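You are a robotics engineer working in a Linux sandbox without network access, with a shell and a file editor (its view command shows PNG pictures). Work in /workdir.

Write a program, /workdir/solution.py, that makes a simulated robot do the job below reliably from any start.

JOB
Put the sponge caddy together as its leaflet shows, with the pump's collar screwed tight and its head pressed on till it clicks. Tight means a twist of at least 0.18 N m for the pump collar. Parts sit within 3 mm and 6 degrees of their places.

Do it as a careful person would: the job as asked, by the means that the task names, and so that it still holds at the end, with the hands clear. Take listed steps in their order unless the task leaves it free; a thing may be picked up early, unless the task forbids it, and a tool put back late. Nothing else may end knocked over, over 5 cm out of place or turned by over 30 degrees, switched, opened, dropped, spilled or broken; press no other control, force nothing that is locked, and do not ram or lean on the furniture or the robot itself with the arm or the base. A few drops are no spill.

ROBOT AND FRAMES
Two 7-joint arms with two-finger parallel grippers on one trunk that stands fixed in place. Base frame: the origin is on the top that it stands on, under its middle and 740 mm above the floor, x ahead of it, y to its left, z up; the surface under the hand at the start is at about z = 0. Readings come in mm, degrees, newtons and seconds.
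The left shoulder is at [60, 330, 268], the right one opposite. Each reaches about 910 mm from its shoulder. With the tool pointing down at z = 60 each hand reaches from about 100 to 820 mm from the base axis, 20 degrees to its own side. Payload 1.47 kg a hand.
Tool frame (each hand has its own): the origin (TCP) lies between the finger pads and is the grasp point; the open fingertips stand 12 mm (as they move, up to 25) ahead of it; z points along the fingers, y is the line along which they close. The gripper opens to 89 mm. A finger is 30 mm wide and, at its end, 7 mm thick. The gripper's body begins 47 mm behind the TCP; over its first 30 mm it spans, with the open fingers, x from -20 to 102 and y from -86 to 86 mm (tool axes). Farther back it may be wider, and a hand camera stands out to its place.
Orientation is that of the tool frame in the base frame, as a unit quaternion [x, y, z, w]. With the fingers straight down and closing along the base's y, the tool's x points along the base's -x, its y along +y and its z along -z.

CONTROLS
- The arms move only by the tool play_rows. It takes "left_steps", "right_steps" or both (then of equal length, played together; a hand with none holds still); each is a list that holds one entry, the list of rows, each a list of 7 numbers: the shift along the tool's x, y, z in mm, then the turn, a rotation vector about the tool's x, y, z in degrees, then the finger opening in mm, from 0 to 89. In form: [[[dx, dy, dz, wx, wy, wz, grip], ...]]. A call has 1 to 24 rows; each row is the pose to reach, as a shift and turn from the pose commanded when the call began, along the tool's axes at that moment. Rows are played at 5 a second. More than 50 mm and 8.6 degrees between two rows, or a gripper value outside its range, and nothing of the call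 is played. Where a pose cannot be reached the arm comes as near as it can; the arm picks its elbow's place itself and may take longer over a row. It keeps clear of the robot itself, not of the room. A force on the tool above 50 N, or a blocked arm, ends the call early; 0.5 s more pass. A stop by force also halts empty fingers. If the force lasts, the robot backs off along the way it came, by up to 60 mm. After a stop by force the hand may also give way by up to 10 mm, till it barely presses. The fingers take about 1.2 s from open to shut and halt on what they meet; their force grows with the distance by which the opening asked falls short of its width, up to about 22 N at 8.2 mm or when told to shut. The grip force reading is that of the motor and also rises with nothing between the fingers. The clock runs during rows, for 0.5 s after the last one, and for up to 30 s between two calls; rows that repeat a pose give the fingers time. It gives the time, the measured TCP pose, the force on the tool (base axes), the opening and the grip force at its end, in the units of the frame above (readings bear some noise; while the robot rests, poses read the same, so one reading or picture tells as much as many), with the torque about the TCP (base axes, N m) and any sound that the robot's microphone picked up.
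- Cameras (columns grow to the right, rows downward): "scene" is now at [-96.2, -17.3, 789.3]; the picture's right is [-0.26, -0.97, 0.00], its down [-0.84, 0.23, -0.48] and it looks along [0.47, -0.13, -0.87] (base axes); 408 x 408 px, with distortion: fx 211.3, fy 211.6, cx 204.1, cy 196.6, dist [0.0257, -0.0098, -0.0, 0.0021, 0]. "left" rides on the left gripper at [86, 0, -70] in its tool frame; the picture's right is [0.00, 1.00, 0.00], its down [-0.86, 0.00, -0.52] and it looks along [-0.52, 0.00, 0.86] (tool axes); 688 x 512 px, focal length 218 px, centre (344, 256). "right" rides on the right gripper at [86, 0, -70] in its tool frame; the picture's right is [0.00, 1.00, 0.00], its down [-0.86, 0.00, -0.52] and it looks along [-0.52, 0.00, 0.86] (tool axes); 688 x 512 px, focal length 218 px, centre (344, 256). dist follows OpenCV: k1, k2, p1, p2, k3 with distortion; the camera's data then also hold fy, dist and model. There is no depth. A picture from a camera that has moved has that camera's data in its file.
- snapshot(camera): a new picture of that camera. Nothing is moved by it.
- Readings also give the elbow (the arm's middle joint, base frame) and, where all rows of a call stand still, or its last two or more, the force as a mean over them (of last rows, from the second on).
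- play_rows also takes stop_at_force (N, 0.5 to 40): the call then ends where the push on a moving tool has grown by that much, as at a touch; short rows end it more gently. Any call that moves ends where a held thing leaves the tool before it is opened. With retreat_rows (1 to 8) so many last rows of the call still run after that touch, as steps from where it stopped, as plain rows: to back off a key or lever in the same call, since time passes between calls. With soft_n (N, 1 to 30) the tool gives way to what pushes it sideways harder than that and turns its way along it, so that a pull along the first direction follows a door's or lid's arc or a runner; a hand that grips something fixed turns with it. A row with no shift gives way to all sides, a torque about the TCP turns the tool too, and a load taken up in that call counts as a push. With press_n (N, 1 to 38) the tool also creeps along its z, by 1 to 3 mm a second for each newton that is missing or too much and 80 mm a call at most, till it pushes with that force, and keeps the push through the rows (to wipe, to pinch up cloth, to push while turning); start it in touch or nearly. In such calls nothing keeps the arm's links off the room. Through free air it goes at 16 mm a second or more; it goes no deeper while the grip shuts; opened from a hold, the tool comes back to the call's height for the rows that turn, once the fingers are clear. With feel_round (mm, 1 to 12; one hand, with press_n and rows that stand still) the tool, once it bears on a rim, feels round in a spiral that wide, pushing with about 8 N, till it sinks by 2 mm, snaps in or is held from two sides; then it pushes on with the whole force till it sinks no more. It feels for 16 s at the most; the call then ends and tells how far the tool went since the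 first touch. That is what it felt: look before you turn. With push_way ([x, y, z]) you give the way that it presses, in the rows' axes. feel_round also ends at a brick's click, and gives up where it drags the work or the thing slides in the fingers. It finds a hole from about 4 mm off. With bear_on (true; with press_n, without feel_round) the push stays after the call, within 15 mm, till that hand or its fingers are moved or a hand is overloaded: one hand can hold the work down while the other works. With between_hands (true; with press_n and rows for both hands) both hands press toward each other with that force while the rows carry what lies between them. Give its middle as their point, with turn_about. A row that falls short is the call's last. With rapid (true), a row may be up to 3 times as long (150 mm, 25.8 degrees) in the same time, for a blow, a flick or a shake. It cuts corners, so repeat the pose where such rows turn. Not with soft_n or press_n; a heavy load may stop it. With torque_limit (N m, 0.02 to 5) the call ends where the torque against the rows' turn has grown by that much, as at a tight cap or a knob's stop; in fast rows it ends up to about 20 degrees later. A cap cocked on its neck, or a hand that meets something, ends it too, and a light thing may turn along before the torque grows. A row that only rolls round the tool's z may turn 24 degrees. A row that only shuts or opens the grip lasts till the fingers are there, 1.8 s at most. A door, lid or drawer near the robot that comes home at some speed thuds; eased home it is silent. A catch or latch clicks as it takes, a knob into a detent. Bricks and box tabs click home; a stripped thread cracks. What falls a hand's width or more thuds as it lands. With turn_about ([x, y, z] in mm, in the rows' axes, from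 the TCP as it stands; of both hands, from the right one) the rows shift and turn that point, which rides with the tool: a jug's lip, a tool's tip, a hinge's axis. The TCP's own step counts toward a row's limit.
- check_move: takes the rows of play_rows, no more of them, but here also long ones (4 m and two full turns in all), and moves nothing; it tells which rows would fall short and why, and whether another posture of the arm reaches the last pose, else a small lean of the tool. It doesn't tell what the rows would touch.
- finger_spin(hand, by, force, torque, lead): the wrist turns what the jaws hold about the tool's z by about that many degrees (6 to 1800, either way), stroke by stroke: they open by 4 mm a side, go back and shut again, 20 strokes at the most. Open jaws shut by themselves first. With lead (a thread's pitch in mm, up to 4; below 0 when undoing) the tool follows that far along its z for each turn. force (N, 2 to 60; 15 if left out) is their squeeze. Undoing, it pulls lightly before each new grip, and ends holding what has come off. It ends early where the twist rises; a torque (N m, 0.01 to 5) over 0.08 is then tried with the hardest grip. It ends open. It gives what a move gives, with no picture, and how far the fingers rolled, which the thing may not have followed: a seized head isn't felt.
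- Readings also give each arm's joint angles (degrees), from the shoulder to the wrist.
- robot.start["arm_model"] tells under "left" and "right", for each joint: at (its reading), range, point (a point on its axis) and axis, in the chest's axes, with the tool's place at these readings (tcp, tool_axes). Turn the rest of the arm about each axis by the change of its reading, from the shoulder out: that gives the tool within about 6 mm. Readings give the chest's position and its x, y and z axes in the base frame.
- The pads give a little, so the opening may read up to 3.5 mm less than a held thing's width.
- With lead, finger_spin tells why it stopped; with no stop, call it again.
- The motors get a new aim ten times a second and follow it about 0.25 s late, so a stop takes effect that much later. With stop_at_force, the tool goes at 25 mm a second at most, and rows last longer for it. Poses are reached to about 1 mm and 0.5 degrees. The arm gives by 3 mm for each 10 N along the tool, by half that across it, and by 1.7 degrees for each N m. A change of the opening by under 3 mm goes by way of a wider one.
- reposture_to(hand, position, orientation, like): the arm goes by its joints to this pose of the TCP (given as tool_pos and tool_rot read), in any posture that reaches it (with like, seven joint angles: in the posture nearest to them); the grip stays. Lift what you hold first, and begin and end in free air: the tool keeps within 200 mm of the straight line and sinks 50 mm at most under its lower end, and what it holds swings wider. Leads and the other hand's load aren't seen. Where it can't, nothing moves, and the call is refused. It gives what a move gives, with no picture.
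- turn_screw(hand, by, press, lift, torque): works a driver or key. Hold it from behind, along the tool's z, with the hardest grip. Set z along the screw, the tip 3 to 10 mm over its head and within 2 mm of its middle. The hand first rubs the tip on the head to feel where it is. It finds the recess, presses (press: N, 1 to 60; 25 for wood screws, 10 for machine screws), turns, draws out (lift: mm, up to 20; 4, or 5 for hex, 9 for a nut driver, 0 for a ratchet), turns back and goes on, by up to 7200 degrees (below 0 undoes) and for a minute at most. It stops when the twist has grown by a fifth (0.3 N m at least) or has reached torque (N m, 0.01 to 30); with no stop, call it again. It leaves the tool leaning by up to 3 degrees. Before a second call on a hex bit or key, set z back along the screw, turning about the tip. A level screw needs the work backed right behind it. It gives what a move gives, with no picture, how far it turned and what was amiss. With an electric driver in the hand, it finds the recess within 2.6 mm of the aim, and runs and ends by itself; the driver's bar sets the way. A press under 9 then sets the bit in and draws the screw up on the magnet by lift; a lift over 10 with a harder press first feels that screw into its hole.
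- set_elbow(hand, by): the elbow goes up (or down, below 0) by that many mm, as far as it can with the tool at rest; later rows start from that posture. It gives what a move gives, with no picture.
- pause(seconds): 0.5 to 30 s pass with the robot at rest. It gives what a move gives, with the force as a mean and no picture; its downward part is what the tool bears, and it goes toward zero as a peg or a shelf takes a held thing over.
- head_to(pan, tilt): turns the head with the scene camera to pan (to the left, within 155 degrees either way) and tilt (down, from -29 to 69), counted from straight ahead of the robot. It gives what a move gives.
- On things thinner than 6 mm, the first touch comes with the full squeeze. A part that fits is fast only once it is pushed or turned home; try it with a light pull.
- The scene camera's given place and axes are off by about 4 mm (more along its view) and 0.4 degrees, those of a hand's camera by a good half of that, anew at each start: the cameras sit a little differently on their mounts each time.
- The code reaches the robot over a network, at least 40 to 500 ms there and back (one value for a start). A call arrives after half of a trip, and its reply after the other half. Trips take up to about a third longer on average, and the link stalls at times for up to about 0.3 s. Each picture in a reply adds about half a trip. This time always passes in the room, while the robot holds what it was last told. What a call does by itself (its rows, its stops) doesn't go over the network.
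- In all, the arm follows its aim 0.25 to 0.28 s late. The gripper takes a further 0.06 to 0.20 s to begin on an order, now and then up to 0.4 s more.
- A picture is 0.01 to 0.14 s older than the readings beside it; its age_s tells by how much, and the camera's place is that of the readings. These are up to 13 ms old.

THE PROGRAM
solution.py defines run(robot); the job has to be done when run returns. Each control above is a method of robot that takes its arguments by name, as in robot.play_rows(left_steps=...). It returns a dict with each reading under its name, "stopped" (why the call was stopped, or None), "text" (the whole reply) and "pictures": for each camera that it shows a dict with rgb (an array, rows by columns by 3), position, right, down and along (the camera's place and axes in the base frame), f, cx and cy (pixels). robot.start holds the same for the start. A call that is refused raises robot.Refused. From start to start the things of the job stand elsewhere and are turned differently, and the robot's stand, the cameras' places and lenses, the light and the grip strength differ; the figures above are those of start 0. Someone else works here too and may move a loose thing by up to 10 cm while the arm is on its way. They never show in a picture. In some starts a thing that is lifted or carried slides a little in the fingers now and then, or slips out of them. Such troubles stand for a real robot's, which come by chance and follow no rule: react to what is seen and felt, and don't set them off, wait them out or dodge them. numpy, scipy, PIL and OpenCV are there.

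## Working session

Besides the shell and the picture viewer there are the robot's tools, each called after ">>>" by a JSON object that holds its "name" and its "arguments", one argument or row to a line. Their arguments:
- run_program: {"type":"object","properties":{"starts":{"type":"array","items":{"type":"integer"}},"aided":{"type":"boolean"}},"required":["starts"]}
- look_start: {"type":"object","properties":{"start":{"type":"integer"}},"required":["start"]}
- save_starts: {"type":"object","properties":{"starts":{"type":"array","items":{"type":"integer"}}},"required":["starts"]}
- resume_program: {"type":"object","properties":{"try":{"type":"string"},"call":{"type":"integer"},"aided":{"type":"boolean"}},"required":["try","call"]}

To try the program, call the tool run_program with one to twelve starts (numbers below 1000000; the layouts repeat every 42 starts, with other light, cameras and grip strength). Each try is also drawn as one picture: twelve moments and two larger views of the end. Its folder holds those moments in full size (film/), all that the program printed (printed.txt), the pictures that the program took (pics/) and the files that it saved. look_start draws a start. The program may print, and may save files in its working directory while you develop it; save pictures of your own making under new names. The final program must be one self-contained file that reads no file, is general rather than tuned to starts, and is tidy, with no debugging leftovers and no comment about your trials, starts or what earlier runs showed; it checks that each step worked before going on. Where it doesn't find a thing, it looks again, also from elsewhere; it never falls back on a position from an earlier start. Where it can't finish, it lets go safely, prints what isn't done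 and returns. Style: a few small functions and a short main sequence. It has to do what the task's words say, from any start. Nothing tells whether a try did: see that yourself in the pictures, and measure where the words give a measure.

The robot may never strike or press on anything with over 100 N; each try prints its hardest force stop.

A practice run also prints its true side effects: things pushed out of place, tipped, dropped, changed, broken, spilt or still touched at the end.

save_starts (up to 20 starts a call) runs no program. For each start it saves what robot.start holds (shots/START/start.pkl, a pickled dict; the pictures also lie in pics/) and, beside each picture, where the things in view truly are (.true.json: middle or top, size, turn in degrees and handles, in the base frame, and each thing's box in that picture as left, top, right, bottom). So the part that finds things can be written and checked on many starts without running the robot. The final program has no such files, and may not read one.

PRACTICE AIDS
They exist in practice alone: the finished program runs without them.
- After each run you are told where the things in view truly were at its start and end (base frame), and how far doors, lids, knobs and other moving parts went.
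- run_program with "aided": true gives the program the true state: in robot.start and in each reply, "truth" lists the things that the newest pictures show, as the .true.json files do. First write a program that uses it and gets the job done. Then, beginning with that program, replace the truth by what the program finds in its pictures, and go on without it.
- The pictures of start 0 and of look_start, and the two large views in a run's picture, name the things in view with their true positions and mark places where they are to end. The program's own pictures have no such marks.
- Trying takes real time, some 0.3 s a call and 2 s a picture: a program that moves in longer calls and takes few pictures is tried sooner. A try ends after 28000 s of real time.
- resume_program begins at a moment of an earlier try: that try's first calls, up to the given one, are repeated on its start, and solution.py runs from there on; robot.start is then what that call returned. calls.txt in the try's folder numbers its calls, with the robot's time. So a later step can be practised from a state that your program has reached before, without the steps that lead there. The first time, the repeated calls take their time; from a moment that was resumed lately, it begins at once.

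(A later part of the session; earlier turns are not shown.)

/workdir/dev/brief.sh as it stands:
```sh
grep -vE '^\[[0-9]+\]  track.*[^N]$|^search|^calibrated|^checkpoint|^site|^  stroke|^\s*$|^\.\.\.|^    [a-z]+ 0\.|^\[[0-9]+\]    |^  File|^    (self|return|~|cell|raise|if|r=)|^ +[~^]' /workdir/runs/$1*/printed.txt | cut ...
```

View /workdir/runs/039_start117/film.png

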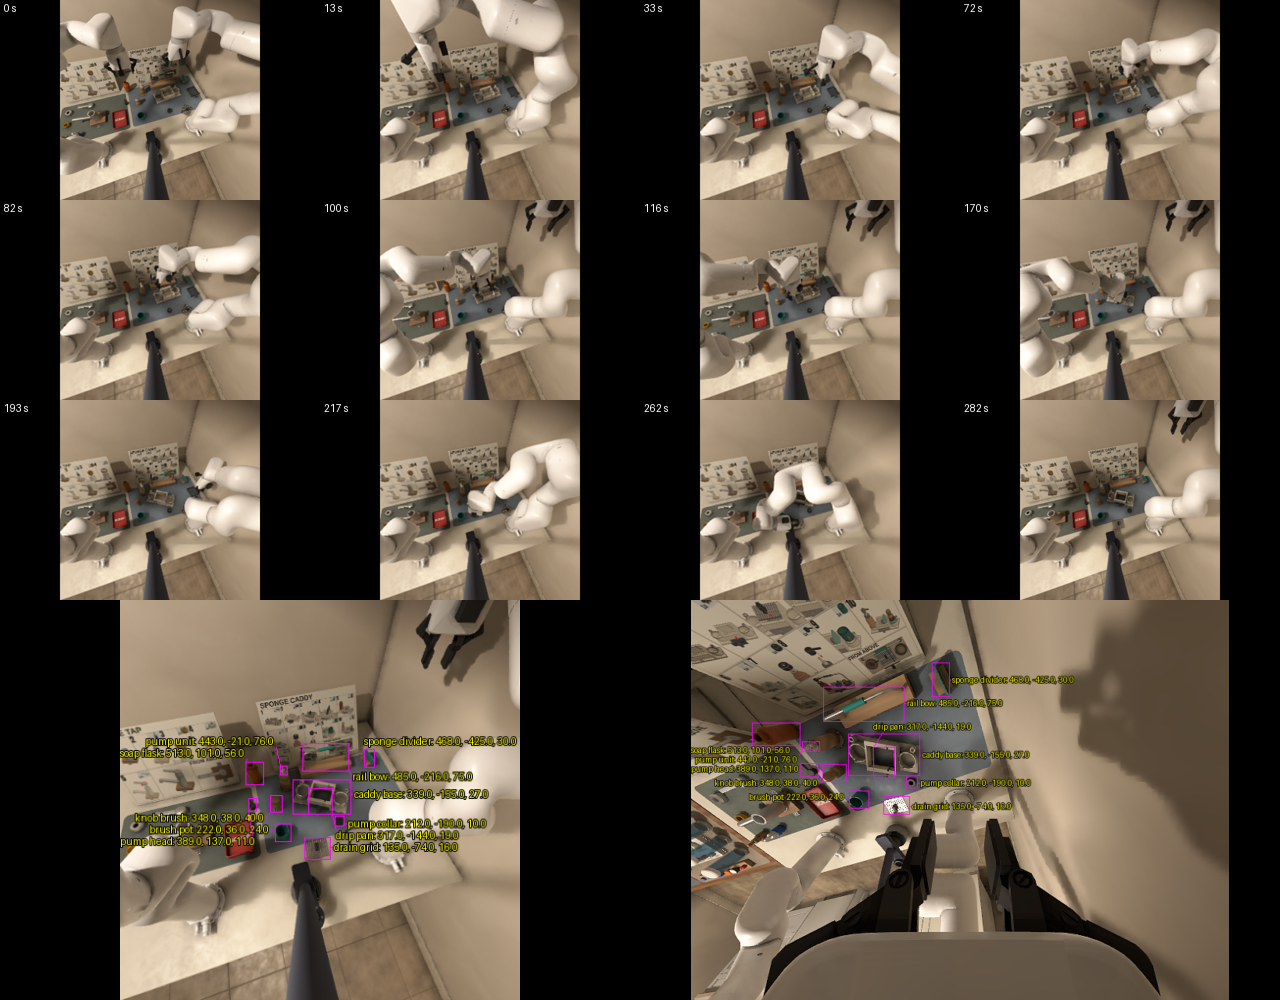

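```bash
cd /workdir; grep -n -B3 -A2 'hardest press' runs/039_start119/trace.txt | cut -c1-380; for s in 118 119 120; do echo == $s; bash dev/brief.sh 039_start$s | grep -v "search\|^=====\|^gripped" | cut -c1-150; done
```

```text
256-320 r repo  1 [] -> [216.9, -216.8, 177.7] F [0.4, -0.4, 0.3] T [0.0, 0.0, -0.02] w 51.7 q [118, -17, -3, 173, -48, 99, 122] 
257-321 r repo  1 [] -> [260.1, -318.9, 170.9] F [0.2, 0.4, -0.3] T [0.02, 0.01, -0.02] w 51.7 q [105, -16, -28, 171, -53, 102, 118] 
258-321 r repo  1 [] -> [260.1, -318.9, 170.9] F [0.2, 0.4, -0.3] T [0.02, 0.01, -0.02] w 51.7 q [105, -16, -28, 171, -53, 102, 118] 
259:322 r repo  1 [] -> [225.0, -228.7, 208.7] F [0.3, -0.4, -1.1] T [0.02, 0.01, 0.02] w 51.7 q [89, -25, -20, 149, -30, 101, 61] {'stopped': 'stopped (right hand): the arm was blocked; the commanded pose is now the measured one', 'hardest press of base, trunk or arm so far': '48 N', 'stops so far': '1'}
260:323 r repo  1 [] -> [225.5, -168.3, 208.9] F [-0.3, 0.8, -0.6] T [0.02, 0.04, 0.01] w 51.7 q [90, -12, -19, 138, -26, 99, 61] {'hardest press of base, trunk or arm so far': '48 N', 'stops so far': '1'}
261:323 r repo  1 [] -> [225.5, -168.3, 208.9] F [-0.3, 0.8, -0.6] T [0.02, 0.04, 0.01] w 51.7 q [90, -12, -19, 138, -26, 99, 61] {'hardest press of base, trunk or arm so far': '48 N', 'stops so far': '1'}
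262:323 r repo  1 [] -> [225.5, -168.3, 208.9] F [-0.3, 0.8, -0.6] T [0.02, 0.04, 0.01] w 51.7 q [90, -12, -19, 138, -26, 99, 61] {'hardest press of base, trunk or arm so far': '48 N', 'stops so far': '1'}
263:323 r repo  1 [] -> [225.5, -168.3, 208.9] F [-0.3, 0.8, -0.6] T [0.02, 0.04, 0.01] w 51.7 q [90, -12, -19, 138, -26, 99, 61] {'hardest press of base, trunk or arm so far': '48 N', 'stops so far': '1'}
264:324 r repo  1 [] -> [231.2, -178.1, 264.9] F [-0.6, -1.4, -0.8] T [0.02, 0.0, -0.01] w 51.7 q [58, -14, -12, 126, -4, 107, -4] {'hardest press of base, trunk or arm so far': '48 N', 'stops so far': '1'}
265:325 r repo  1 [] -> [243.8, -171.4, 298.7] F [-0.8, 1.2, -0.4] T [-0.04, 0.0, 0.0] w 51.7 q [41, -28, 4, 130, -4, 99, -21] {'stopped': 'stopped (right hand): the arm was blocked (forearm on something outside); the commanded pose is now the measured one', 'hardest press of base, trunk or arm so far': '59 N', 'stops so far': '2'}
266:326 r repo  1 [] -> [244.3, -111.5, 298.9] F [0.0, 0.5, -0.4] T [0.0, 0.02, -0.02] w 51.7 q [43, -18, 9, 122, -2, 98, -15] {'hardest press of base, trunk or arm so far': '59 N', 'stops so far': '2'}
267:326 r repo  1 [] -> [244.3, -111.5, 298.9] F [0.0, 0.5, -0.4] T [0.0, 0.02, -0.02] w 51.7 q [43, -18, 9, 122, -2, 98, -15] {'hardest press of base, trunk or arm so far': '59 N', 'stops so far': '2'}
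268:327 r repo  1 [] -> [314.4, -135.1, 365.3] F [0.1, -0.6, -0.6] T [0.0, 0.03, 0.0] w 51.7 q [62, -8, -11, 104, -17, 112, 57] {'hardest press of base, trunk or arm so far': '59 N', 'stops so far': '2'}
269:328 r repo  1 [] -> [358.8, -155.6, 450.9] F [0.4, 0.4, 0.9] T [0.0, 0.01, 0.02] w 51.7 q [84, 1, -32, 85, -32, 127, 130] {'hardest press of base, trunk or arm so far': '59 N', 'stops so far': '2'}
270:329 r play  15 [-265.0, 1.0, 265.8, -0.1, 0.1, -0.1, 0.0] -> [358.1, -156.8, 73.9] F [0.7, 0.7, 0.3] T [0.0, -0.01, -0.01] w 51.7 q [80, 21, -33, 128, -20, 70, 148] {'hardest press of base, trunk or arm so far': '59 N', 'stops so far': '2'}
271:331 r play {'stop_at_force': 5} 8 [-14.0, -0.9, 12.4, -0.1, 0.0, -0.1, 0.0] -> [358.7, -155.0, 56.0] F [0.3, 0.0, -0.6] T [0.02, -0.01, 0.01] w 51.7 q [79, 24, -32, 127, -18, 68, 148] {'hardest press of base, trunk or arm so far': '59 N', 'stops so far': '2'}
272:333 r play  3 [0.1, -0.3, 0.3, 0.1, -0.1, 0.1, 0.0] -> [359.0, -154.9, 56.9] F [0.7, 1.0, 0.4] T [0.0, -0.01, 0.02] w 51.7 q [79, 24, -32, 127, -19, 68, 148] {'hardest press of base, trunk or arm so far': '59 N', 'stops so far': '2'}
273:334 r play {'stop_at_force': 3} 6 [-8.9, -0.1, 9.3, -0.0, -0.0, -0.0, 0.0] -> [359.3, -155.5, 46.7] F [0.3, -0.1, 1.0] T [0.0, -0.03, 0.02] w 51.7 q [79, 25, -32, 127, -18, 66, 148] {'stopped': "stopped in row 5 (right hand): the force on the tool changed by as much as was asked; the commanded pose now lies on the row's line, as far along as the tool got", 'hardest press of
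274:335 r play  1 [0.0, 0.0, 0.0, -0.0, -0.0, 0.0, 58.0] -> [359.3, -155.6, 46.6] F [-0.1, 0.8, -0.2] T [0.02, 0.0, 0.0] w 57.7 q [79, 25, -32, 127, -18, 66, 148] {'hardest press of base, trunk or arm so far': '59 N', 'stops so far': '2'}
275:336 r play  7 [-0.0, -0.0, -69.9, -0.0, -0.0, 0.0, 58.0] -> [359.8, -105.3, 97.2] F [-0.6, -0.2, 0.2] T [-0.02, 0.03, 0.01] w 57.7 q [81, 24, -30, 118, -16, 78, 147] {'hardest press of base, trunk or arm so far': '59 N', 'stops so far': '2'}
276:338 r play  3 [42.6, -0.2, -43.4, -0.0, -0.0, 0.0, 58.0] -> [360.0, -104.6, 156.1] F [0.3, -0.2, 0.5] T [-0.01, -0.01, 0.0] w 57.7 q [82, 17, -31, 115, -19, 86, 146] {'hardest press of base, trunk or arm so far': '59 N', 'stops so far': '2'}
277:339 r repo  1 [] -> [359.0, -164.5, 151.5] F [0.9, -0.4, -0.8] T [-0.01, 0.0, -0.01] w 57.7 q [29, -19, 0, 150, 0, 49, -121] {'hardest press of base, trunk or arm so far': '59 N', 'stops so far': '2'}
278:340 r play  4 [-0.3, -0.2, 30.1, 0.1, 0.2, 0.2, 58.0] -> [359.0, -166.4, 121.8] F [0.3, 0.1, 0.3] T [-0.04, 0.0, 0.02] w 57.7 q [29, -15, -1, 152, 0, 44, -121] {'hardest press of base, trunk or arm so far': '59 N', 'stops so far': '2'}
279:342 r play  3 [-0.0, 0.5, 35.1, 0.0, -0.1, -0.1, 58.0] -> [359.4, -165.5, 85.9] F [0.1, 0.4, -0.2] T [0.0, 0.0, 0.01] w 57.7 q [29, -9, -1, 154, 0, 36, -121] {'hardest press of base, trunk or arm so far': '59 N', 'stops so far': '2'}
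280:343 r play {'stop_at_force': 5} 9 [0.0, 0.2, 34.8, -0.0, -0.1, -0.1, 58.0] -> [359.5, -164.5, 52.1] F [-0.2, 0.2, -0.6] T [0.01, -0.01, -0.01] w 57.7 q [30, -3, -1, 155, 0, 28, -121] {'hardest press of base, trunk or arm so far': '59 N', 'stops so far': '2'}
281:344 r play  1 [0.0, 0.0, 0.0, -0.0, -0.0, -0.0, 0.0] -> [359.6, -164.5, 52.3] F [0.7, -0.8, 0.3] T [-0.04, 0.01, 0.0] w 51.8 q [30, -3, -1, 155, 0, 28, -121] {'hardest press of base, trunk or arm so far': '59 N', 'stops so far': '2'}
282:345 r play  6 [-0.0, 0.2, -75.5, -0.0, 0.0, 0.0, 0.0] -> [359.7, -164.7, 127.4] F [0.9, -0.5, 0.3] T [-0.03, 0.03, -0.02] w 51.8 q [29, -16, 0, 151, 0, 44, -121] {'hardest press of base, trunk or arm so far': '59 N', 'stops so far': '2'}
283:346 r repo  1 [] -> [322.6, 7.6, 124.8] F [0.1, 0.5, -0.2] T [0.01, 0.01, 0.02] w 51.8 q [42, 1, 10, 135, 0, 45, 13] {'hardest press of base, trunk or arm so far': '59 N', 'stops so far': '2'}
284:347 r play  3 [-0.3, 0.1, 15.3, 0.0, 0.1, 0.0, 0.0] -> [322.7, 7.4, 108.5] F [-0.3, 0.4, 0.0] T [0.0, 0.0, 0.0] w 51.8 q [42, 2, 10, 136, -1, 42, 13] {'hardest press of base, trunk or arm so far': '59 N', 'stops so far': '2'}
285:349 r play {'stop_at_force': 5} 8 [0.4, -0.6, 18.3, 0.1, 0.5, -0.1, 0.0] -> [323.7, 7.6, 90.8] F [-0.9, 0.0, -0.5] T [0.0, -0.01, 0.0] w 51.8 q [42, 5, 10, 137, -1, 38, 14] {'hardest press of base, trunk or arm so far': '59 N', 'stops so far': '2'}
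286:351 r play  3 [-0.6, -0.5, 0.1, -0.1, 0.2, -0.0, 0.0] -> [322.6, 8.2, 90.7] F [0.3, 0.7, -0.8] T [0.02, -0.03, -0.02] w 51.8 q [42, 4, 10, 137, -2, 38, 14] {'hardest press of base, trunk or arm so far': '59 N', 'stops so far': '2'}
287:352 r play {'stop_at_force': 4} 11 [-0.6, -0.1, 34.8, 0.1, -0.0, 0.0, 0.0] -> [321.8, 8.3, 84.7] F [0.1, 0.0, -1.0] T [-0.03, 0.01, 0.0] w 51.8 q [42, 5, 10, 137, -2, 37, 15] {'stopped': "stopped in row 3 (right hand): the force on the tool changed by as much as was asked; the commanded pose now lies on the row's line, as far along as the tool got", 'hardest press of base, 
288:354 r play {'press_n': 5, 'feel_round': 2} 1 [-0.0, 0.0, 0.0, -0.0, 0.0, -0.0, 0.0] -> [322.1, 7.6, 60.3] F [0.3, -0.3, 0.7] T [-0.05, 0.02, 0.0] w 51.8 q [42, 9, 10, 138, -3, 33, 15] {'stopped': 'stopped in row 1 (right hand): it sank and bears again, or is held from two sides; the commanded pose is now the measured one', 'the right tool went since the first touch': '[0.5,
289:355 r play {'stop_at_force': 4} 4 [-0.0, 0.0, 4.4, -0.0, 0.0, -0.0, 0.0] -> [322.2, 7.6, 60.2] F [-0.2, -0.4, 0.8] T [-0.04, -0.02, -0.02] w 51.8 q [42, 9, 10, 138, -3, 33, 15] {'stopped': "stopped in row 3 (right hand): the force on the tool changed by as much as was asked; the commanded pose now lies on the row's line, as far along as the tool got", 'hardest press of base
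290:356 r play  1 [-0.0, 0.0, 0.0, -0.0, -0.0, -0.0, 58.0] -> [322.2, 7.6, 60.1] F [-0.1, 0.6, 0.0] T [0.02, 0.03, 0.01] w 57.5 q [42, 9, 10, 138, -3, 33, 15] {'hardest press of base, trunk or arm so far': '59 N', 'stops so far': '2'}
291:357 r play  7 [-0.0, 0.0, -69.9, -0.0, -0.0, -0.0, 58.0] -> [322.6, 6.9, 131.5] F [1.1, 0.8, -0.1] T [-0.05, 0.03, -0.01] w 57.5 q [41, -1, 11, 135, 0, 45, 12] {'hardest press of base, trunk or arm so far': '59 N', 'stops so far': '2'}
292:359 r play  1 [-0.0, 0.0, 0.0, -0.0, -0.0, -0.0, 43.0] -> [322.5, 6.9, 131.3] F [-0.2, 1.2, -0.4] T [-0.01, -0.02, 0.02] w 42.5 q [41, -1, 11, 135, 0, 45, 12] {'hardest press of base, trunk or arm so far': '59 N', 'stops so far': '2'}
293:360 r repo  1 [] -> [375.9, 138.4, 143.4] F [0.7, 0.7, -0.3] T [0.02, 0.01, -0.01] w 42.5 q [57, 23, -1, 101, 0, 56, -6] {'hardest press of base, trunk or arm so far': '59 N', 'stops so far': '2'}
294:361 r play  3 [0.8, -0.5, -0.5, 0.0, -0.1, -0.0, 43.0] -> [375.8, 140.8, 143.7] F [-1.0, 1.3, -0.1] T [-0.04, 0.02, 0.01] w 42.5 q [57, 23, -1, 101, 0, 56, -5] {'hardest press of base, trunk or arm so far': '59 N', 'stops so far': '2'}
295:363 r play  3 [-0.2, 0.4, 35.0, 0.0, -0.0, -0.0, 43.0] -> [375.7, 140.5, 108.9] F [0.2, 1.0, -0.2] T [-0.02, -0.01, 0.0] w 42.5 q [56, 26, 0, 103, 0, 52, -5] {'hardest press of base, trunk or arm so far': '59 N', 'stops so far': '2'}
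296:364 r play {'stop_at_force': 5} 10 [-0.2, 0.3, 35.0, -0.0, 0.0, 0.0, 43.0] -> [375.2, 139.6, 73.7] F [-0.5, 0.3, -0.3] T [0.01, 0.0, -0.02] w 42.5 q [56, 29, 0, 104, 0, 47, -5] {'hardest press of base, trunk or arm so far': '59 N', 'stops so far': '2'}
297:365 r play  1 [-0.0, -0.0, 0.0, -0.0, 0.0, -0.0, 0.0] -> [375.2, 139.6, 73.9] F [0.4, 0.0, 1.7] T [0.02, 0.01, 0.0] w 31.4 q [56, 29, 0, 104, 0, 47, -5] {'hardest press of base, trunk or arm so far': '59 N', 'stops so far': '2'}
298:366 r play  2 [-0.2, -0.5, -15.1, 0.0, -0.0, -0.0, 0.0] -> [375.6, 139.0, 88.7] F [0.0, -0.5, -0.8] T [0.02, 0.04, 0.04] w 31.4 q [56, 27, 0, 104, 0, 49, -5] {'hardest press of base, trunk or arm so far': '59 N', 'stops so far': '2'}
299:367 r repo  1 [] -> [322.1, 7.9, 154.2] F [-0.3, -0.4, -1.8] T [0.02, 0.0, 0.0] w 31.4 q [53, -3, -1, 133, 0, 49, -2] {'hardest press of base, trunk or arm so far': '59 N', 'stops so far': '2'}
300:368 r play  3 [-0.1, 0.1, -0.0, -0.0, -0.2, -0.0, 0.0] -> [322.2, 7.9, 153.9] F [-0.3, 0.6, -1.2] T [-0.03, 0.0, 0.01] w 31.4 q [53, -2, -1, 132, 0, 50, -2] {'hardest press of base, trunk or arm so far': '59 N', 'stops so far': '2'}
301:370 r play {'stop_at_force': 5} 8 [0.1, 0.0, 20.0, 0.2, 0.1, -0.0, 0.0] -> [322.0, 8.1, 134.2] F [-0.5, 0.1, -1.1] T [0.0, 0.0, -0.02] w 31.4 q [53, 0, -1, 134, 0, 46, -3] {'hardest press of base, trunk or arm so far': '59 N', 'stops so far': '2'}
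302:372 r play  3 [0.2, -0.1, 0.0, -0.1, -0.1, 0.0, 0.0] -> [322.0, 8.1, 134.3] F [0.6, -0.1, -0.4] T [-0.04, 0.01, -0.01] w 31.4 q [53, 0, -1, 134, 0, 46, -3] {'hardest press of base, trunk or arm so far': '59 N', 'stops so far': '2'}
303:373 r play {'stop_at_force': 4} 16 [0.0, 0.3, 52.9, -0.1, -0.0, 0.0, 0.0] -> [322.5, 8.8, 85.8] F [-0.7, -0.2, 1.0] T [-0.01, 0.02, -0.01] w 31.4 q [53, 5, 0, 137, 0, 38, -2] {'stopped': "stopped in row 15 (right hand): the force on the tool changed by as much as was asked; the commanded pose now lies on the row's line, as far along as the tool got", 'hardest press of base,
304:374 r play  1 [-0.0, 0.0, 0.0, -0.0, -0.0, 0.0, 43.0] -> [322.5, 8.8, 85.7] F [-1.2, 0.6, 0.8] T [-0.03, -0.01, -0.03] w 42.8 q [53, 6, 0, 137, 0, 38, -2] {'hardest press of base, trunk or arm so far': '59 N', 'stops so far': '2'}
305:375 r play  7 [-0.0, -0.0, -69.9, -0.0, -0.0, 0.0, 43.0] -> [322.2, 7.7, 155.7] F [0.6, -0.7, 0.0] T [0.02, -0.02, -0.01] w 42.8 q [52, -3, 0, 133, 0, 50, -2] {'hardest press of base, trunk or arm so far': '59 N', 'stops so far': '2'}
306:377 l play  1 [0.0, 0.0, -0.0, 0.0, 0.0, -0.0, 26.0] -> [247.4, 551.8, 538.8] F [-0.6, 1.2, -0.2] T [-0.01, 0.0, 0.0] w 25.7 q [-50, -21, 0, 84, 0, 117, 0] {'hardest press of base, trunk or arm so far': '59 N', 'stops so far': '2'}
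307:378 r repo  1 [] -> [345.9, -380.7, 537.9] F [-0.5, -0.2, 0.5] T [0.02, 0.0, -0.03] w 42.8 q [-10, -21, 0, 84, 0, 117, 0] {'hardest press of base, trunk or arm so far': '59 N', 'stops so far': '2'}
308:379 r play  3 [0.1, -0.3, -0.0, 0.1, -0.2, 0.0, 43.0] -> [346.0, -380.5, 537.9] F [0.3, -0.7, 0.8] T [-0.01, 0.01, 0.01] w 42.8 q [-10, -21, 0, 84, 0, 117, 0] {'hardest press of base, trunk or arm so far': '59 N', 'stops so far': '2'}
309:380 l repo  1 [] -> [422.4, -158.7, 210.9] F [-0.6, -0.2, -0.6] T [0.01, -0.02, -0.01] w 25.7 q [58, 19, 4, 102, -38, 51, -4] {'hardest press of base, trunk or arm so far': '59 N', 'stops so far': '2'}
310:381 l play  3 [0.4, 0.1, 0.3, -0.0, 0.1, 0.0, 26.0] -> [422.3, -158.9, 209.9] F [-0.7, 0.1, -0.7] T [0.02, 0.03, -0.01] w 25.7 q [58, 19, 4, 102, -38, 51, -4] {'hardest press of base, trunk or arm so far': '59 N', 'stops so far': '2'}
311:383 l play  3 [0.3, 1.0, 34.3, 0.2, -0.1, -0.2, 26.0] -> [440.0, -159.2, 180.3] F [1.0, -0.1, 0.3] T [-0.02, 0.01, -0.05] w 25.7 q [57, 22, 3, 102, -39, 47, -3] {'hardest press of base, trunk or arm so far': '59 N', 'stops so far': '2'}
312:384 l play {'stop_at_force': 5} 9 [-0.2, 0.2, 34.8, 0.1, -0.0, -0.1, 26.0] -> [457.2, -158.0, 150.1] F [0.4, -0.7, 0.2] T [0.0, 0.0, -0.04] w 25.7 q [56, 26, 2, 102, -41, 44, -2] {'hardest press of base, trunk or arm so far': '59 N', 'stops so far': '2'}
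313:385 l play  1 [0.0, 0.0, 0.0, -0.0, -0.0, 0.0, 0.0] -> [456.8, -157.8, 150.1] F [0.7, 0.3, -0.1] T [0.0, -0.02, -0.01] w 13.5 q [56, 26, 2, 102, -42, 43, -1] {'hardest press of base, trunk or arm so far': '59 N', 'stops so far': '2'}
314:386 l play  14 [0.3, -108.0, -180.0, 0.2, 0.1, 0.0, 0.0] -> [456.8, -157.7, 359.6] F [-0.3, 0.7, -1.1] T [-0.01, 0.01, 0.03] w 13.5 q [55, 17, 6, 81, -31, 69, -19] {'hardest press of base, trunk or arm so far': '59 N', 'stops so far': '2'}
315:387 l repo  1 [] -> [237.8, -18.2, 356.5] F [0.3, 0.0, -0.2] T [0.01, -0.04, 0.0] w 13.5 q [64, 9, -5, 84, 6, 116, 100] {'hardest press of base, trunk or arm so far': '59 N', 'stops so far': '2'}
316:388 l play  8 [-0.0, 74.6, 130.3, 0.0, 0.2, 0.0, 0.0] -> [237.9, -17.2, 205.6] F [0.7, 0.1, -0.9] T [-0.02, -0.03, 0.0] w 13.5 q [63, 11, -3, 107, 5, 92, 98] {'hardest press of base, trunk or arm so far': '59 N', 'stops so far': '2'}
317:390 l play {'stop_at_force': 5} 8 [-1.0, 9.9, 17.5, -0.2, 0.3, 0.1, 0.0] -> [236.5, -18.6, 185.4] F [0.6, -0.3, -0.2] T [0.0, 0.01, -0.02] w 13.5 q [63, 12, -3, 109, 5, 89, 98] {'hardest press of base, trunk or arm so far': '59 N', 'stops so far': '2'}
318:392 l play  3 [-0.0, -0.2, 0.1, -0.1, -0.1, 0.0, 0.0] -> [236.6, -18.6, 185.5] F [-1.1, 0.8, -0.5] T [-0.01, 0.03, 0.04] w 13.5 q [63, 12, -3, 109, 5, 89, 98] {'hardest press of base, trunk or arm so far': '59 N', 'stops so far': '2'}
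319:393 l play {'stop_at_force': 4} 12 [-0.1, 18.2, 31.9, -0.0, -0.0, 0.0, 0.0] -> [236.9, -17.8, 154.7] F [-0.4, -0.6, -0.7] T [0.03, 0.0, -0.01] w 13.5 q [63, 14, -3, 112, 5, 84, 98] {'stopped': "stopped in row 10 (left hand): the force on the tool changed by as much as was asked; the commanded pose now lies on the row's line, as far along as the tool got", 'hardest press of 
320:394 l play  1 [-0.0, 0.0, 0.0, 0.0, 0.0, 0.0, 26.0] -> [237.0, -17.8, 154.5] F [1.0, -0.4, -0.1] T [-0.01, -0.01, 0.02] w 26.3 q [63, 14, -3, 112, 5, 84, 98] {'hardest press of base, trunk or arm so far': '59 N', 'stops so far': '2'}
321:395 l play  7 [-0.0, -0.0, -69.9, -0.1, 0.0, -0.0, 26.0] -> [259.3, -44.4, 215.6] F [-0.3, 0.4, -0.7] T [-0.04, -0.03, -0.03] w 26.3 q [62, 16, -3, 97, 5, 96, 98] {'hardest press of base, trunk or arm so far': '59 N', 'stops so far': '2'}
322:397 l repo  1 [] -> [246.4, 552.4, 538.0] F [0.4, 0.5, 0.1] T [0.0, 0.0, -0.01] w 26.3 q [-51, -21, 1, 84, 0, 117, 0] {'hardest press of base, trunk or arm so far': '59 N', 'stops so far': '2'}
323:398 l play  3 [-0.1, 0.3, 0.1, -0.0, 0.1, 0.1, 26.0] -> [246.9, 552.3, 537.8] F [-0.2, -0.3, 0.3] T [0.01, 0.04, 0.02] w 26.3 q [-51, -21, 1, 84, 0, 117, 0] {'hardest press of base, trunk or arm so far': '59 N', 'stops so far': '2'}
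== 118
plan pan table right grip 1.1 cost 3.1 (15, [-18, -19, 0, 173, -10, 40, -18], 0) (15, [59, 25, 0, 120, -25, 37, -71], 0)
insert pan [ 0.4 -0.8 -0.3] [-0.3 -0.1  0.7] True 
plan pan  left grip 0.0 cost 3.6 (0, [40, 9, 0, 146, 0, 25, 10], 0) (0, [60, 30, 0, 110, 0, 40, 59], 131072)
set aside collar
plan collar table left grip 0.0 cost 0.7 (0, [70, 23, 0, 124, 0, 33, 7], 0) (0, [75, 8, 0, 147, 0, 25, -15], 0)
insert collar [ 1.2  0.1 -0.1] [-0.6  1.   0.2] True 
plan pan  left grip 0.0 cost 0.8 (0, [40, 9, 0, 146, 0, 25, 10], 0) (0, [60, 30, 0, 110, 0, 40, 59], 0)
insert pan [ 1.1 -0.3 -0.8] [-1.1 -0.1  0.3] True 
plan grid  left grip 0.0 cost 2.8 (0, [33, 72, 70, 80, -68, 75, 2], 0) (0, [54, 34, 0, 99, 0, 47, -127], 0)
insert grid [ 1.  -0.8 26.7] [ 0.4  0.3 -0.5] True 
insert grid [-0.3  0.6  0.2] [-0.2  1.3  1.1] True 
plan divider  right grip 0.6 cost 1.8 (1, [-16, -1, 0, 149, -2, 32, -23], 0) (0, [25, -3, 0, 146, 0, 37, -154], 0)
insert divider [-0.3 -0.5  0.2] [ 0.7 -0.4  0.2] True 
plan flask  right grip 0.0 cost 0.4 (0, [72, 4, 0, 139, 0, 37, 3], 0) (0, [38, 7, 0, 134, 0, 39, -7], 0)
insert flask [0.1 0.1 0.2] [-0.9 -0.4  0.5] True 
plan pump  right grip 0.0 cost 0.3 (1, [39, 30, 0, 93, 0, 57, 3], 0) (0, [38, 0, 0, 130, 0, 49, -7], 0)
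insert pump [ 0.5  0.3 -0.3] [-0.5  0.2  1. ] True 
plan collar  right grip 0.0 cost 0.5 (0, [71, -4, 0, 163, 0, 21, -4], 0) (0, [38, 1, 0, 131, 0, 48, -7], 0)
insert collar [0.7 0.1 8.9] [0.4 1.1 1. ] True 
felt [-0.1  0.2  0.3] [-0.1  0.5  0.7]  stopped in r
insert collar [0.1 0.1 0.3] [-0.2  0.7  0.8] True 
screw left [ 67.  24.   0. 122. -75.  57. -41.] [ 37.   2.   0. 131.   0.  47.  23.] 0
plan head  left grip 0.0 cost 0.6 (0, [67, 35, 0, 103, 0, 42, 42], 0) (0, [48, 13, 0, 109, 0, 58, 138], 0)
insert head [ 2.5 -2.  -0.3] [-2.6  3.2 18.5] False snap
plan pot  right grip 0.0 cost 1.5 (0, [74, -22, 0, 173, 0, 29, -2], 0) (0, [17, -2, 0, 151, 0, 30, 123], 0)
insert pot [ 0.4  1.1 -0.4] [-0.3 -0.6  1. ] True 
plan brush  right grip 0.0 cost 0.5 (0, [54, 5, 0, 140, 0, 35, 1], 0) (0, [17, -6, 0, 150, 0, 36, -27], 0)
insert brush [ 1.1  0.4 -0.4] [-0.1  0.6  1.7] True 
plan rail  right grip 0.0 cost 0.9 (29, [13, 32, 0, 85, 6, 92, 100], 0) (30, [20, 21, 0, 102, 10, 86, 107], 0)
insert rail [1.4 0.2 0.3] [0.9 0.  0.7] True 
The caddy is put together.
== 119
plan base table left grip 0.0 cost 0.5 (0, [55, 26, 0, 113, 0, 41, -50], 0) (0, [61, 16, 0, 128, 0, 35, -79], 0)
insert base [ 0.3  0.3 -0.6] [-0.9  0.7 -4.4] True 
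plan pan table left grip 0.0 cost 1.2 (0, [75, 70, 0, 40, 0, 70, 82], 0) (0, [59, 41, 0, 93, 0, 46, -1], 0)
insert pan [ 0.9  0.3 -0.1] [0.4 0.3 0.1] True 
plan pan  right grip 0.0 cost 2.2 (0, [24, 2, 0, 155, 0, 23, -96], 0) (0, [43, -1, 0, 157, 0, 25, -86], 0)
insert pan [ 0.5  0.4 -0.2] [-0.3 -1.1 -0.4] True 
plan grid  right grip 0.0 cost 0.8 (0, [-4, -6, 0, 163, 0, 23, -21], 0) (0, [55, -3, 0, 154, 0, 30, -74], 0)
insert grid [0.2 0.7 0.5] [0.  0.1 0.3] True 
plan divider  right grip 0.6 cost 1.2 (1, [-3, 5, 0, 142, -3, 33, -3], 0) (0, [54, -5, 0, 148, 0, 37, -75], 0)
insert divider [ 0.4 -0.4 -0.2] [-0.1  0.2  0.7] True 
plan flask  left grip 0.0 cost 1.2 (0, [70, -33, 0, 173, 0, 40, 3], 0) (0, [72, 8, 0, 132, 0, 40, 7], 0)
insert flask [-0.2 -0.4  0.3] [ 0.  -1.2  0.1] True 
plan pump  left grip 0.0 cost 0.3 (1, [34, 12, 0, 120, -1, 48, -4], 0) (0, [72, 1, 0, 129, 0, 50, 7], 0)
insert pump [ 0.  -0.5 -0.3] [ 0.4  0.2 -0.1] True 
plan collar  left grip 1.1 cost 2.4 (15, [47, 48, 35, 92, -14, 47, 99], 0) (15, [72, 14, 0, 112, 2, 69, 5], 0)
   refused [ 40.  33.  37. 108.  -6.  46.  94.] [ 71.  20.  -0.  50.   2. 125.   7.] t found no way there; nothing moved
insert collar [-0.1 -0.4  4.3] [ 0.6  0.7 -0.7] True 
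screw right [ 27.   8.   0. 144.  39.  75.  21.] [  72.    3.    0.  130.   -0.   47. -128.] 0
plan head  right grip 0.0 cost 1.5 (0, [72, 23, 0, 124, 0, 33, 26], 0) (0, [22, -46, 35, 157, 27, 65, -3], 0)
insert head [1.  1.7 0.3] [ 0.3 -1.1  1.2] True snap
plan pot table right grip 1.5 cost 4.3 (45, [152, -21, -35, 176, -67, 63, -21], 0) (45, [70, 39, 0, 97, 7, 89, 7], 0)
route [ 23. -50.  29. 149.  22.  76.  -2.] [161. -31. -25. 172. -48.  77. -25.]
there is no free route for the right arm; trying again
plan pot table right grip 1.5 cost 3.0 (45, [117, -10, 0, 169, -49, 56, -22], 0) (45, [70, 39, 0, 97, 7, 89, 7], 0)
route [ 23. -50.  29. 149.  22.  76.  -2.] [124. -17.   6. 164. -34.  69. -28.]
there is no free route for the right arm; trying again
plan pot table right grip 1.5 cost 3.9 (45, [117, -10, 0, 169, -49, 56, 158], 0) (45, [52, 33, 0, 108, 35, 74, -149], 0)
route [ 23. -50.  29. 149.  22.  76.  -2.] [124. -17.   6. 164. -34.  69. 152.]
there is no free route for the right arm; trying again
plan pot table right grip 1.5 cost 4.7 (45, [84, -12, 35, 170, -43, 52, -27], 0) (45, [68, 28, 0, 115, 16, 80, 14], 0)
route [ 23. -50.  29. 149.  22.  76.  -2.] [ 94. -22.  38. 165. -24.  64. -37.]
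there is no free route for the right arm; trying again
plan pot table right grip 1.5 cost 5.4 (45, [84, -12, 35, 170, -43, 52, 153], 0) (45, [58, 43, 0, 90, 20, 89, -160], 0)
route [ 23. -50.  29. 149.  22.  76.  -2.] [ 94. -22.  38. 165. -24.  64. 143.]
there is no free route for the right arm; trying again
plan pot table right grip 1.5 cost 5.1 (45, [151, -12, -35, 169, -54, 61, 162], 0) (45, [61, 33, 0, 106, 21, 82, -160], 0)
   refused [105. -16. -28. 171. -53. 102. 118.] [  48.   18.   -0.   65.   39.  124. -117.] it found no way there; nothing moved
the right arm was stopped: stopped (right hand): the arm was blocked; the commanded pose is now the measured one; trying again
   refused [ 90. -12. -19. 138. -26.  99.  61.] [   4.  -17.   -4.  104.   35.  122. -124.] it found no way there; nothing moved
   refused [ 90. -12. -19. 138. -26.  99.  61.] [ 47. -15. -12. 121.   4. 110. -32.] it found no way there; nothing moved
   refused [ 90. -12. -19. 138. -26.  99.  61.] [ 30. -15.  -9. 115.  17. 115. -68.] it found no way there; nothing moved
the right arm was stopped: stopped (right hand): the arm was blocked (forearm on something outside); the commanded pose is now the measured one; tryin
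   refused [ 43. -18.   9. 122.  -2.  98. -15.] [ 89.   2. -37.  85. -32. 127. 129.] it found no way there; nothing moved
insert pot [ 0.1  0.3 -0.6] [ 0.3 -0.1  1. ] True 
plan pot  right grip 0.0 cost 0.9 (0, [29, -3, 0, 155, 0, 28, -121], 0) (0, [52, 9, 0, 138, 0, 33, -2], 0)
insert pot [-0.3  0.4 24. ] [ 0.1  0.  -1. ] True 
felt [-0.  -0.3 -0.4] [ 0.3 -0.3  0.7]  stopped in r
insert pot [ 0.1 -0.  -0.5] [-0.2 -0.4  0.8] True 
plan brush  right grip 0.0 cost 0.3 (0, [56, 29, 0, 105, 0, 47, -5], 0) (0, [52, 5, 0, 137, 0, 38, -2], 0)
insert brush [ 0.1  0.7 -0.3] [-0.7 -0.2  1. ] True 
plan rail  left grip 0.0 cost 1.3 (31, [57, 26, 0, 102, -40, 43, -3], 0) (30, [60, 14, 0, 111, 5, 84, 98], 0)
insert rail [0.1 0.5 0.9] [-0.4 -0.6 -0.7] True 
The caddy is put together.
== 120
plan pan table right grip 0.0 cost 2.3 (0, [-14, -4, 0, 162, 0, 22, 0], 0) (0, [-2, -16, 0, 174, 0, 22, 28], 0)
insert pan [-1.1  0.1 -0.5] [ 0.2 -0.6  1.3] True 
plan pan  left grip 0.0 cost 2.3 (0, [70, 67, 0, 45, 0, 68, -140], 0) (0, [66, 41, 0, 91, 0, 48, 122], 0)
the pan slipped out of the fingers; trying again
plan pan  left grip 0.0 cost 2.3 (0, [70, 65, 0, 49, 0, 66, -91], 0) (0, [66, 41, 0, 91, 0, 48, 122], 0)
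the fingers met something at the pan; trying again
plan pan  left grip 0.0 cost 3.3 (0, [56, 69, 35, 48, -35, 70, -78], 0) (0, [66, 41, 0, 91, 0, 48, 122], 0)
insert pan [0.2 2.  1.1] [-0.6  0.   0.4] True 
plan grid table right grip 1.6 cost 3.8 (30, [-13, 16, 0, 136, 110, 5, 62], 0) (30, [-1, 1, 0, 152, -1, 57, 0], 0)
insert grid [-1.1 -0.9  0.1] [-0.2  0.3  0.2] True 
plan grid  left grip 0.0 cost 0.9 (0, [72, 61, 0, 55, 0, 64, 73], 0) (0, [60, 33, 0, 101, 0, 46, -64], 0)
insert grid [-0.5 -0.5  3.2] [ 0.  -0.1 -0.6] True 
plan divider  right grip 0.6 cost 1.4 (2, [-8, 6, 0, 141, -3, 33, -6], 0) (0, [26, -9, 0, 153, 0, 36, -31], 0)
the fingers met something at the divider; trying again
plan divider  right grip 0.6 cost 2.2 (2, [27, 7, -35, 141, 4, 33, -12], 0) (0, [26, -9, 0, 153, 0, 36, -31], 0)
insert divider [ 0.1 -0.2  0.1] [0.3 0.2 0.1] True 
plan flask  right grip 0.0 cost 0.5 (0, [43, 11, 0, 130, 0, 39, 5], 0) (0, [42, -17, 0, 160, 0, 37, 1], 0)
insert flask [-1.5  1.2 26.1] [ 0.5 -0.3  0.5] True 
felt [ 0.3  0.2 -0.3] [ 0.  -0.7 -0.3]  stopped in r
insert flask [ 0.   0.1 -0.4] [-0.6 -0.6  0. ] True 
plan pump  right grip 0.0 cost 0.4 (1, [39, 26, 0, 99, 0, 54, 5], 0) (0, [43, -26, 0, 156, 0, 51, 1], 0)
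insert pump [-0.5 -0.2 -0.7] [0.  0.5 0.7] True 
plan collar  right grip 0.0 cost 0.6 (0, [53, 8, 0, 147, 0, 25, 58], 0) (0, [42, -25, 0, 157, 0, 48, 1], 0)
insert collar [ 0.2 -0.4 -0.2] [ 0.2 -0.2  0.1] True 
screw right [ 67. -18.   0. 171. -83.  45. -37.] [ 63.  13.   0. 117.   0.  50.  60.] 0
[87]  track pump worth 0.28 [0.32] score 0.33 [-0.1 -0.7  0. ] [0. 0. 0.] UNSEEN
plan head table left grip 2.0 cost 3.0 (0, [74, 14, 0, 135, 0, 31, -141], 0) (0, [47, 28, 0, 114, 0, 39, -58], 0)
the fingers did not get hold of the head; trying again
plan head  left grip 1.2 cost 1.8 (0, [72, 14, 0, 135, 0, 31, -69], 0) (0, [63, 9, 0, 112, 0, 59, 30], 0)
plan head  left grip 1.2 cost 2.0 (0, [72, 15, 0, 133, 0, 32, -81], 0) (0, [63, 9, 0, 112, 0, 59, 30], 0)
insert head [ 0.2 -2.7 -0.7] [-0.7  3.  18.8] False snap
plan pot  left grip 0.0 cost 0.4 (0, [44, 1, 0, 150, 0, 29, -3], 0) (0, [56, 47, 0, 77, 0, 56, 8], 0)
insert pot [-0.   0.6 -0.4] [-1.1  1.   0.6] True 
plan brush  left grip 0.0 cost 0.4 (0, [64, -4, 0, 151, 0, 33, -7], 0) (0, [56, 44, 0, 76, 0, 59, -7], 0)
insert brush [-0.8 -0.6  5.3] [ 0.5 -0.8  0.4] True 
plan rail  right grip 0.0 cost 1.1 (29, [10, 32, 0, 84, 4, 92, 98], 0) (30, [38, 10, 0, 116, -9, 82, 75], 0)
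insert rail [ 0.5 -0.   0. ] [-0.7  0.   1.6] True 
The caddy is put together.
```

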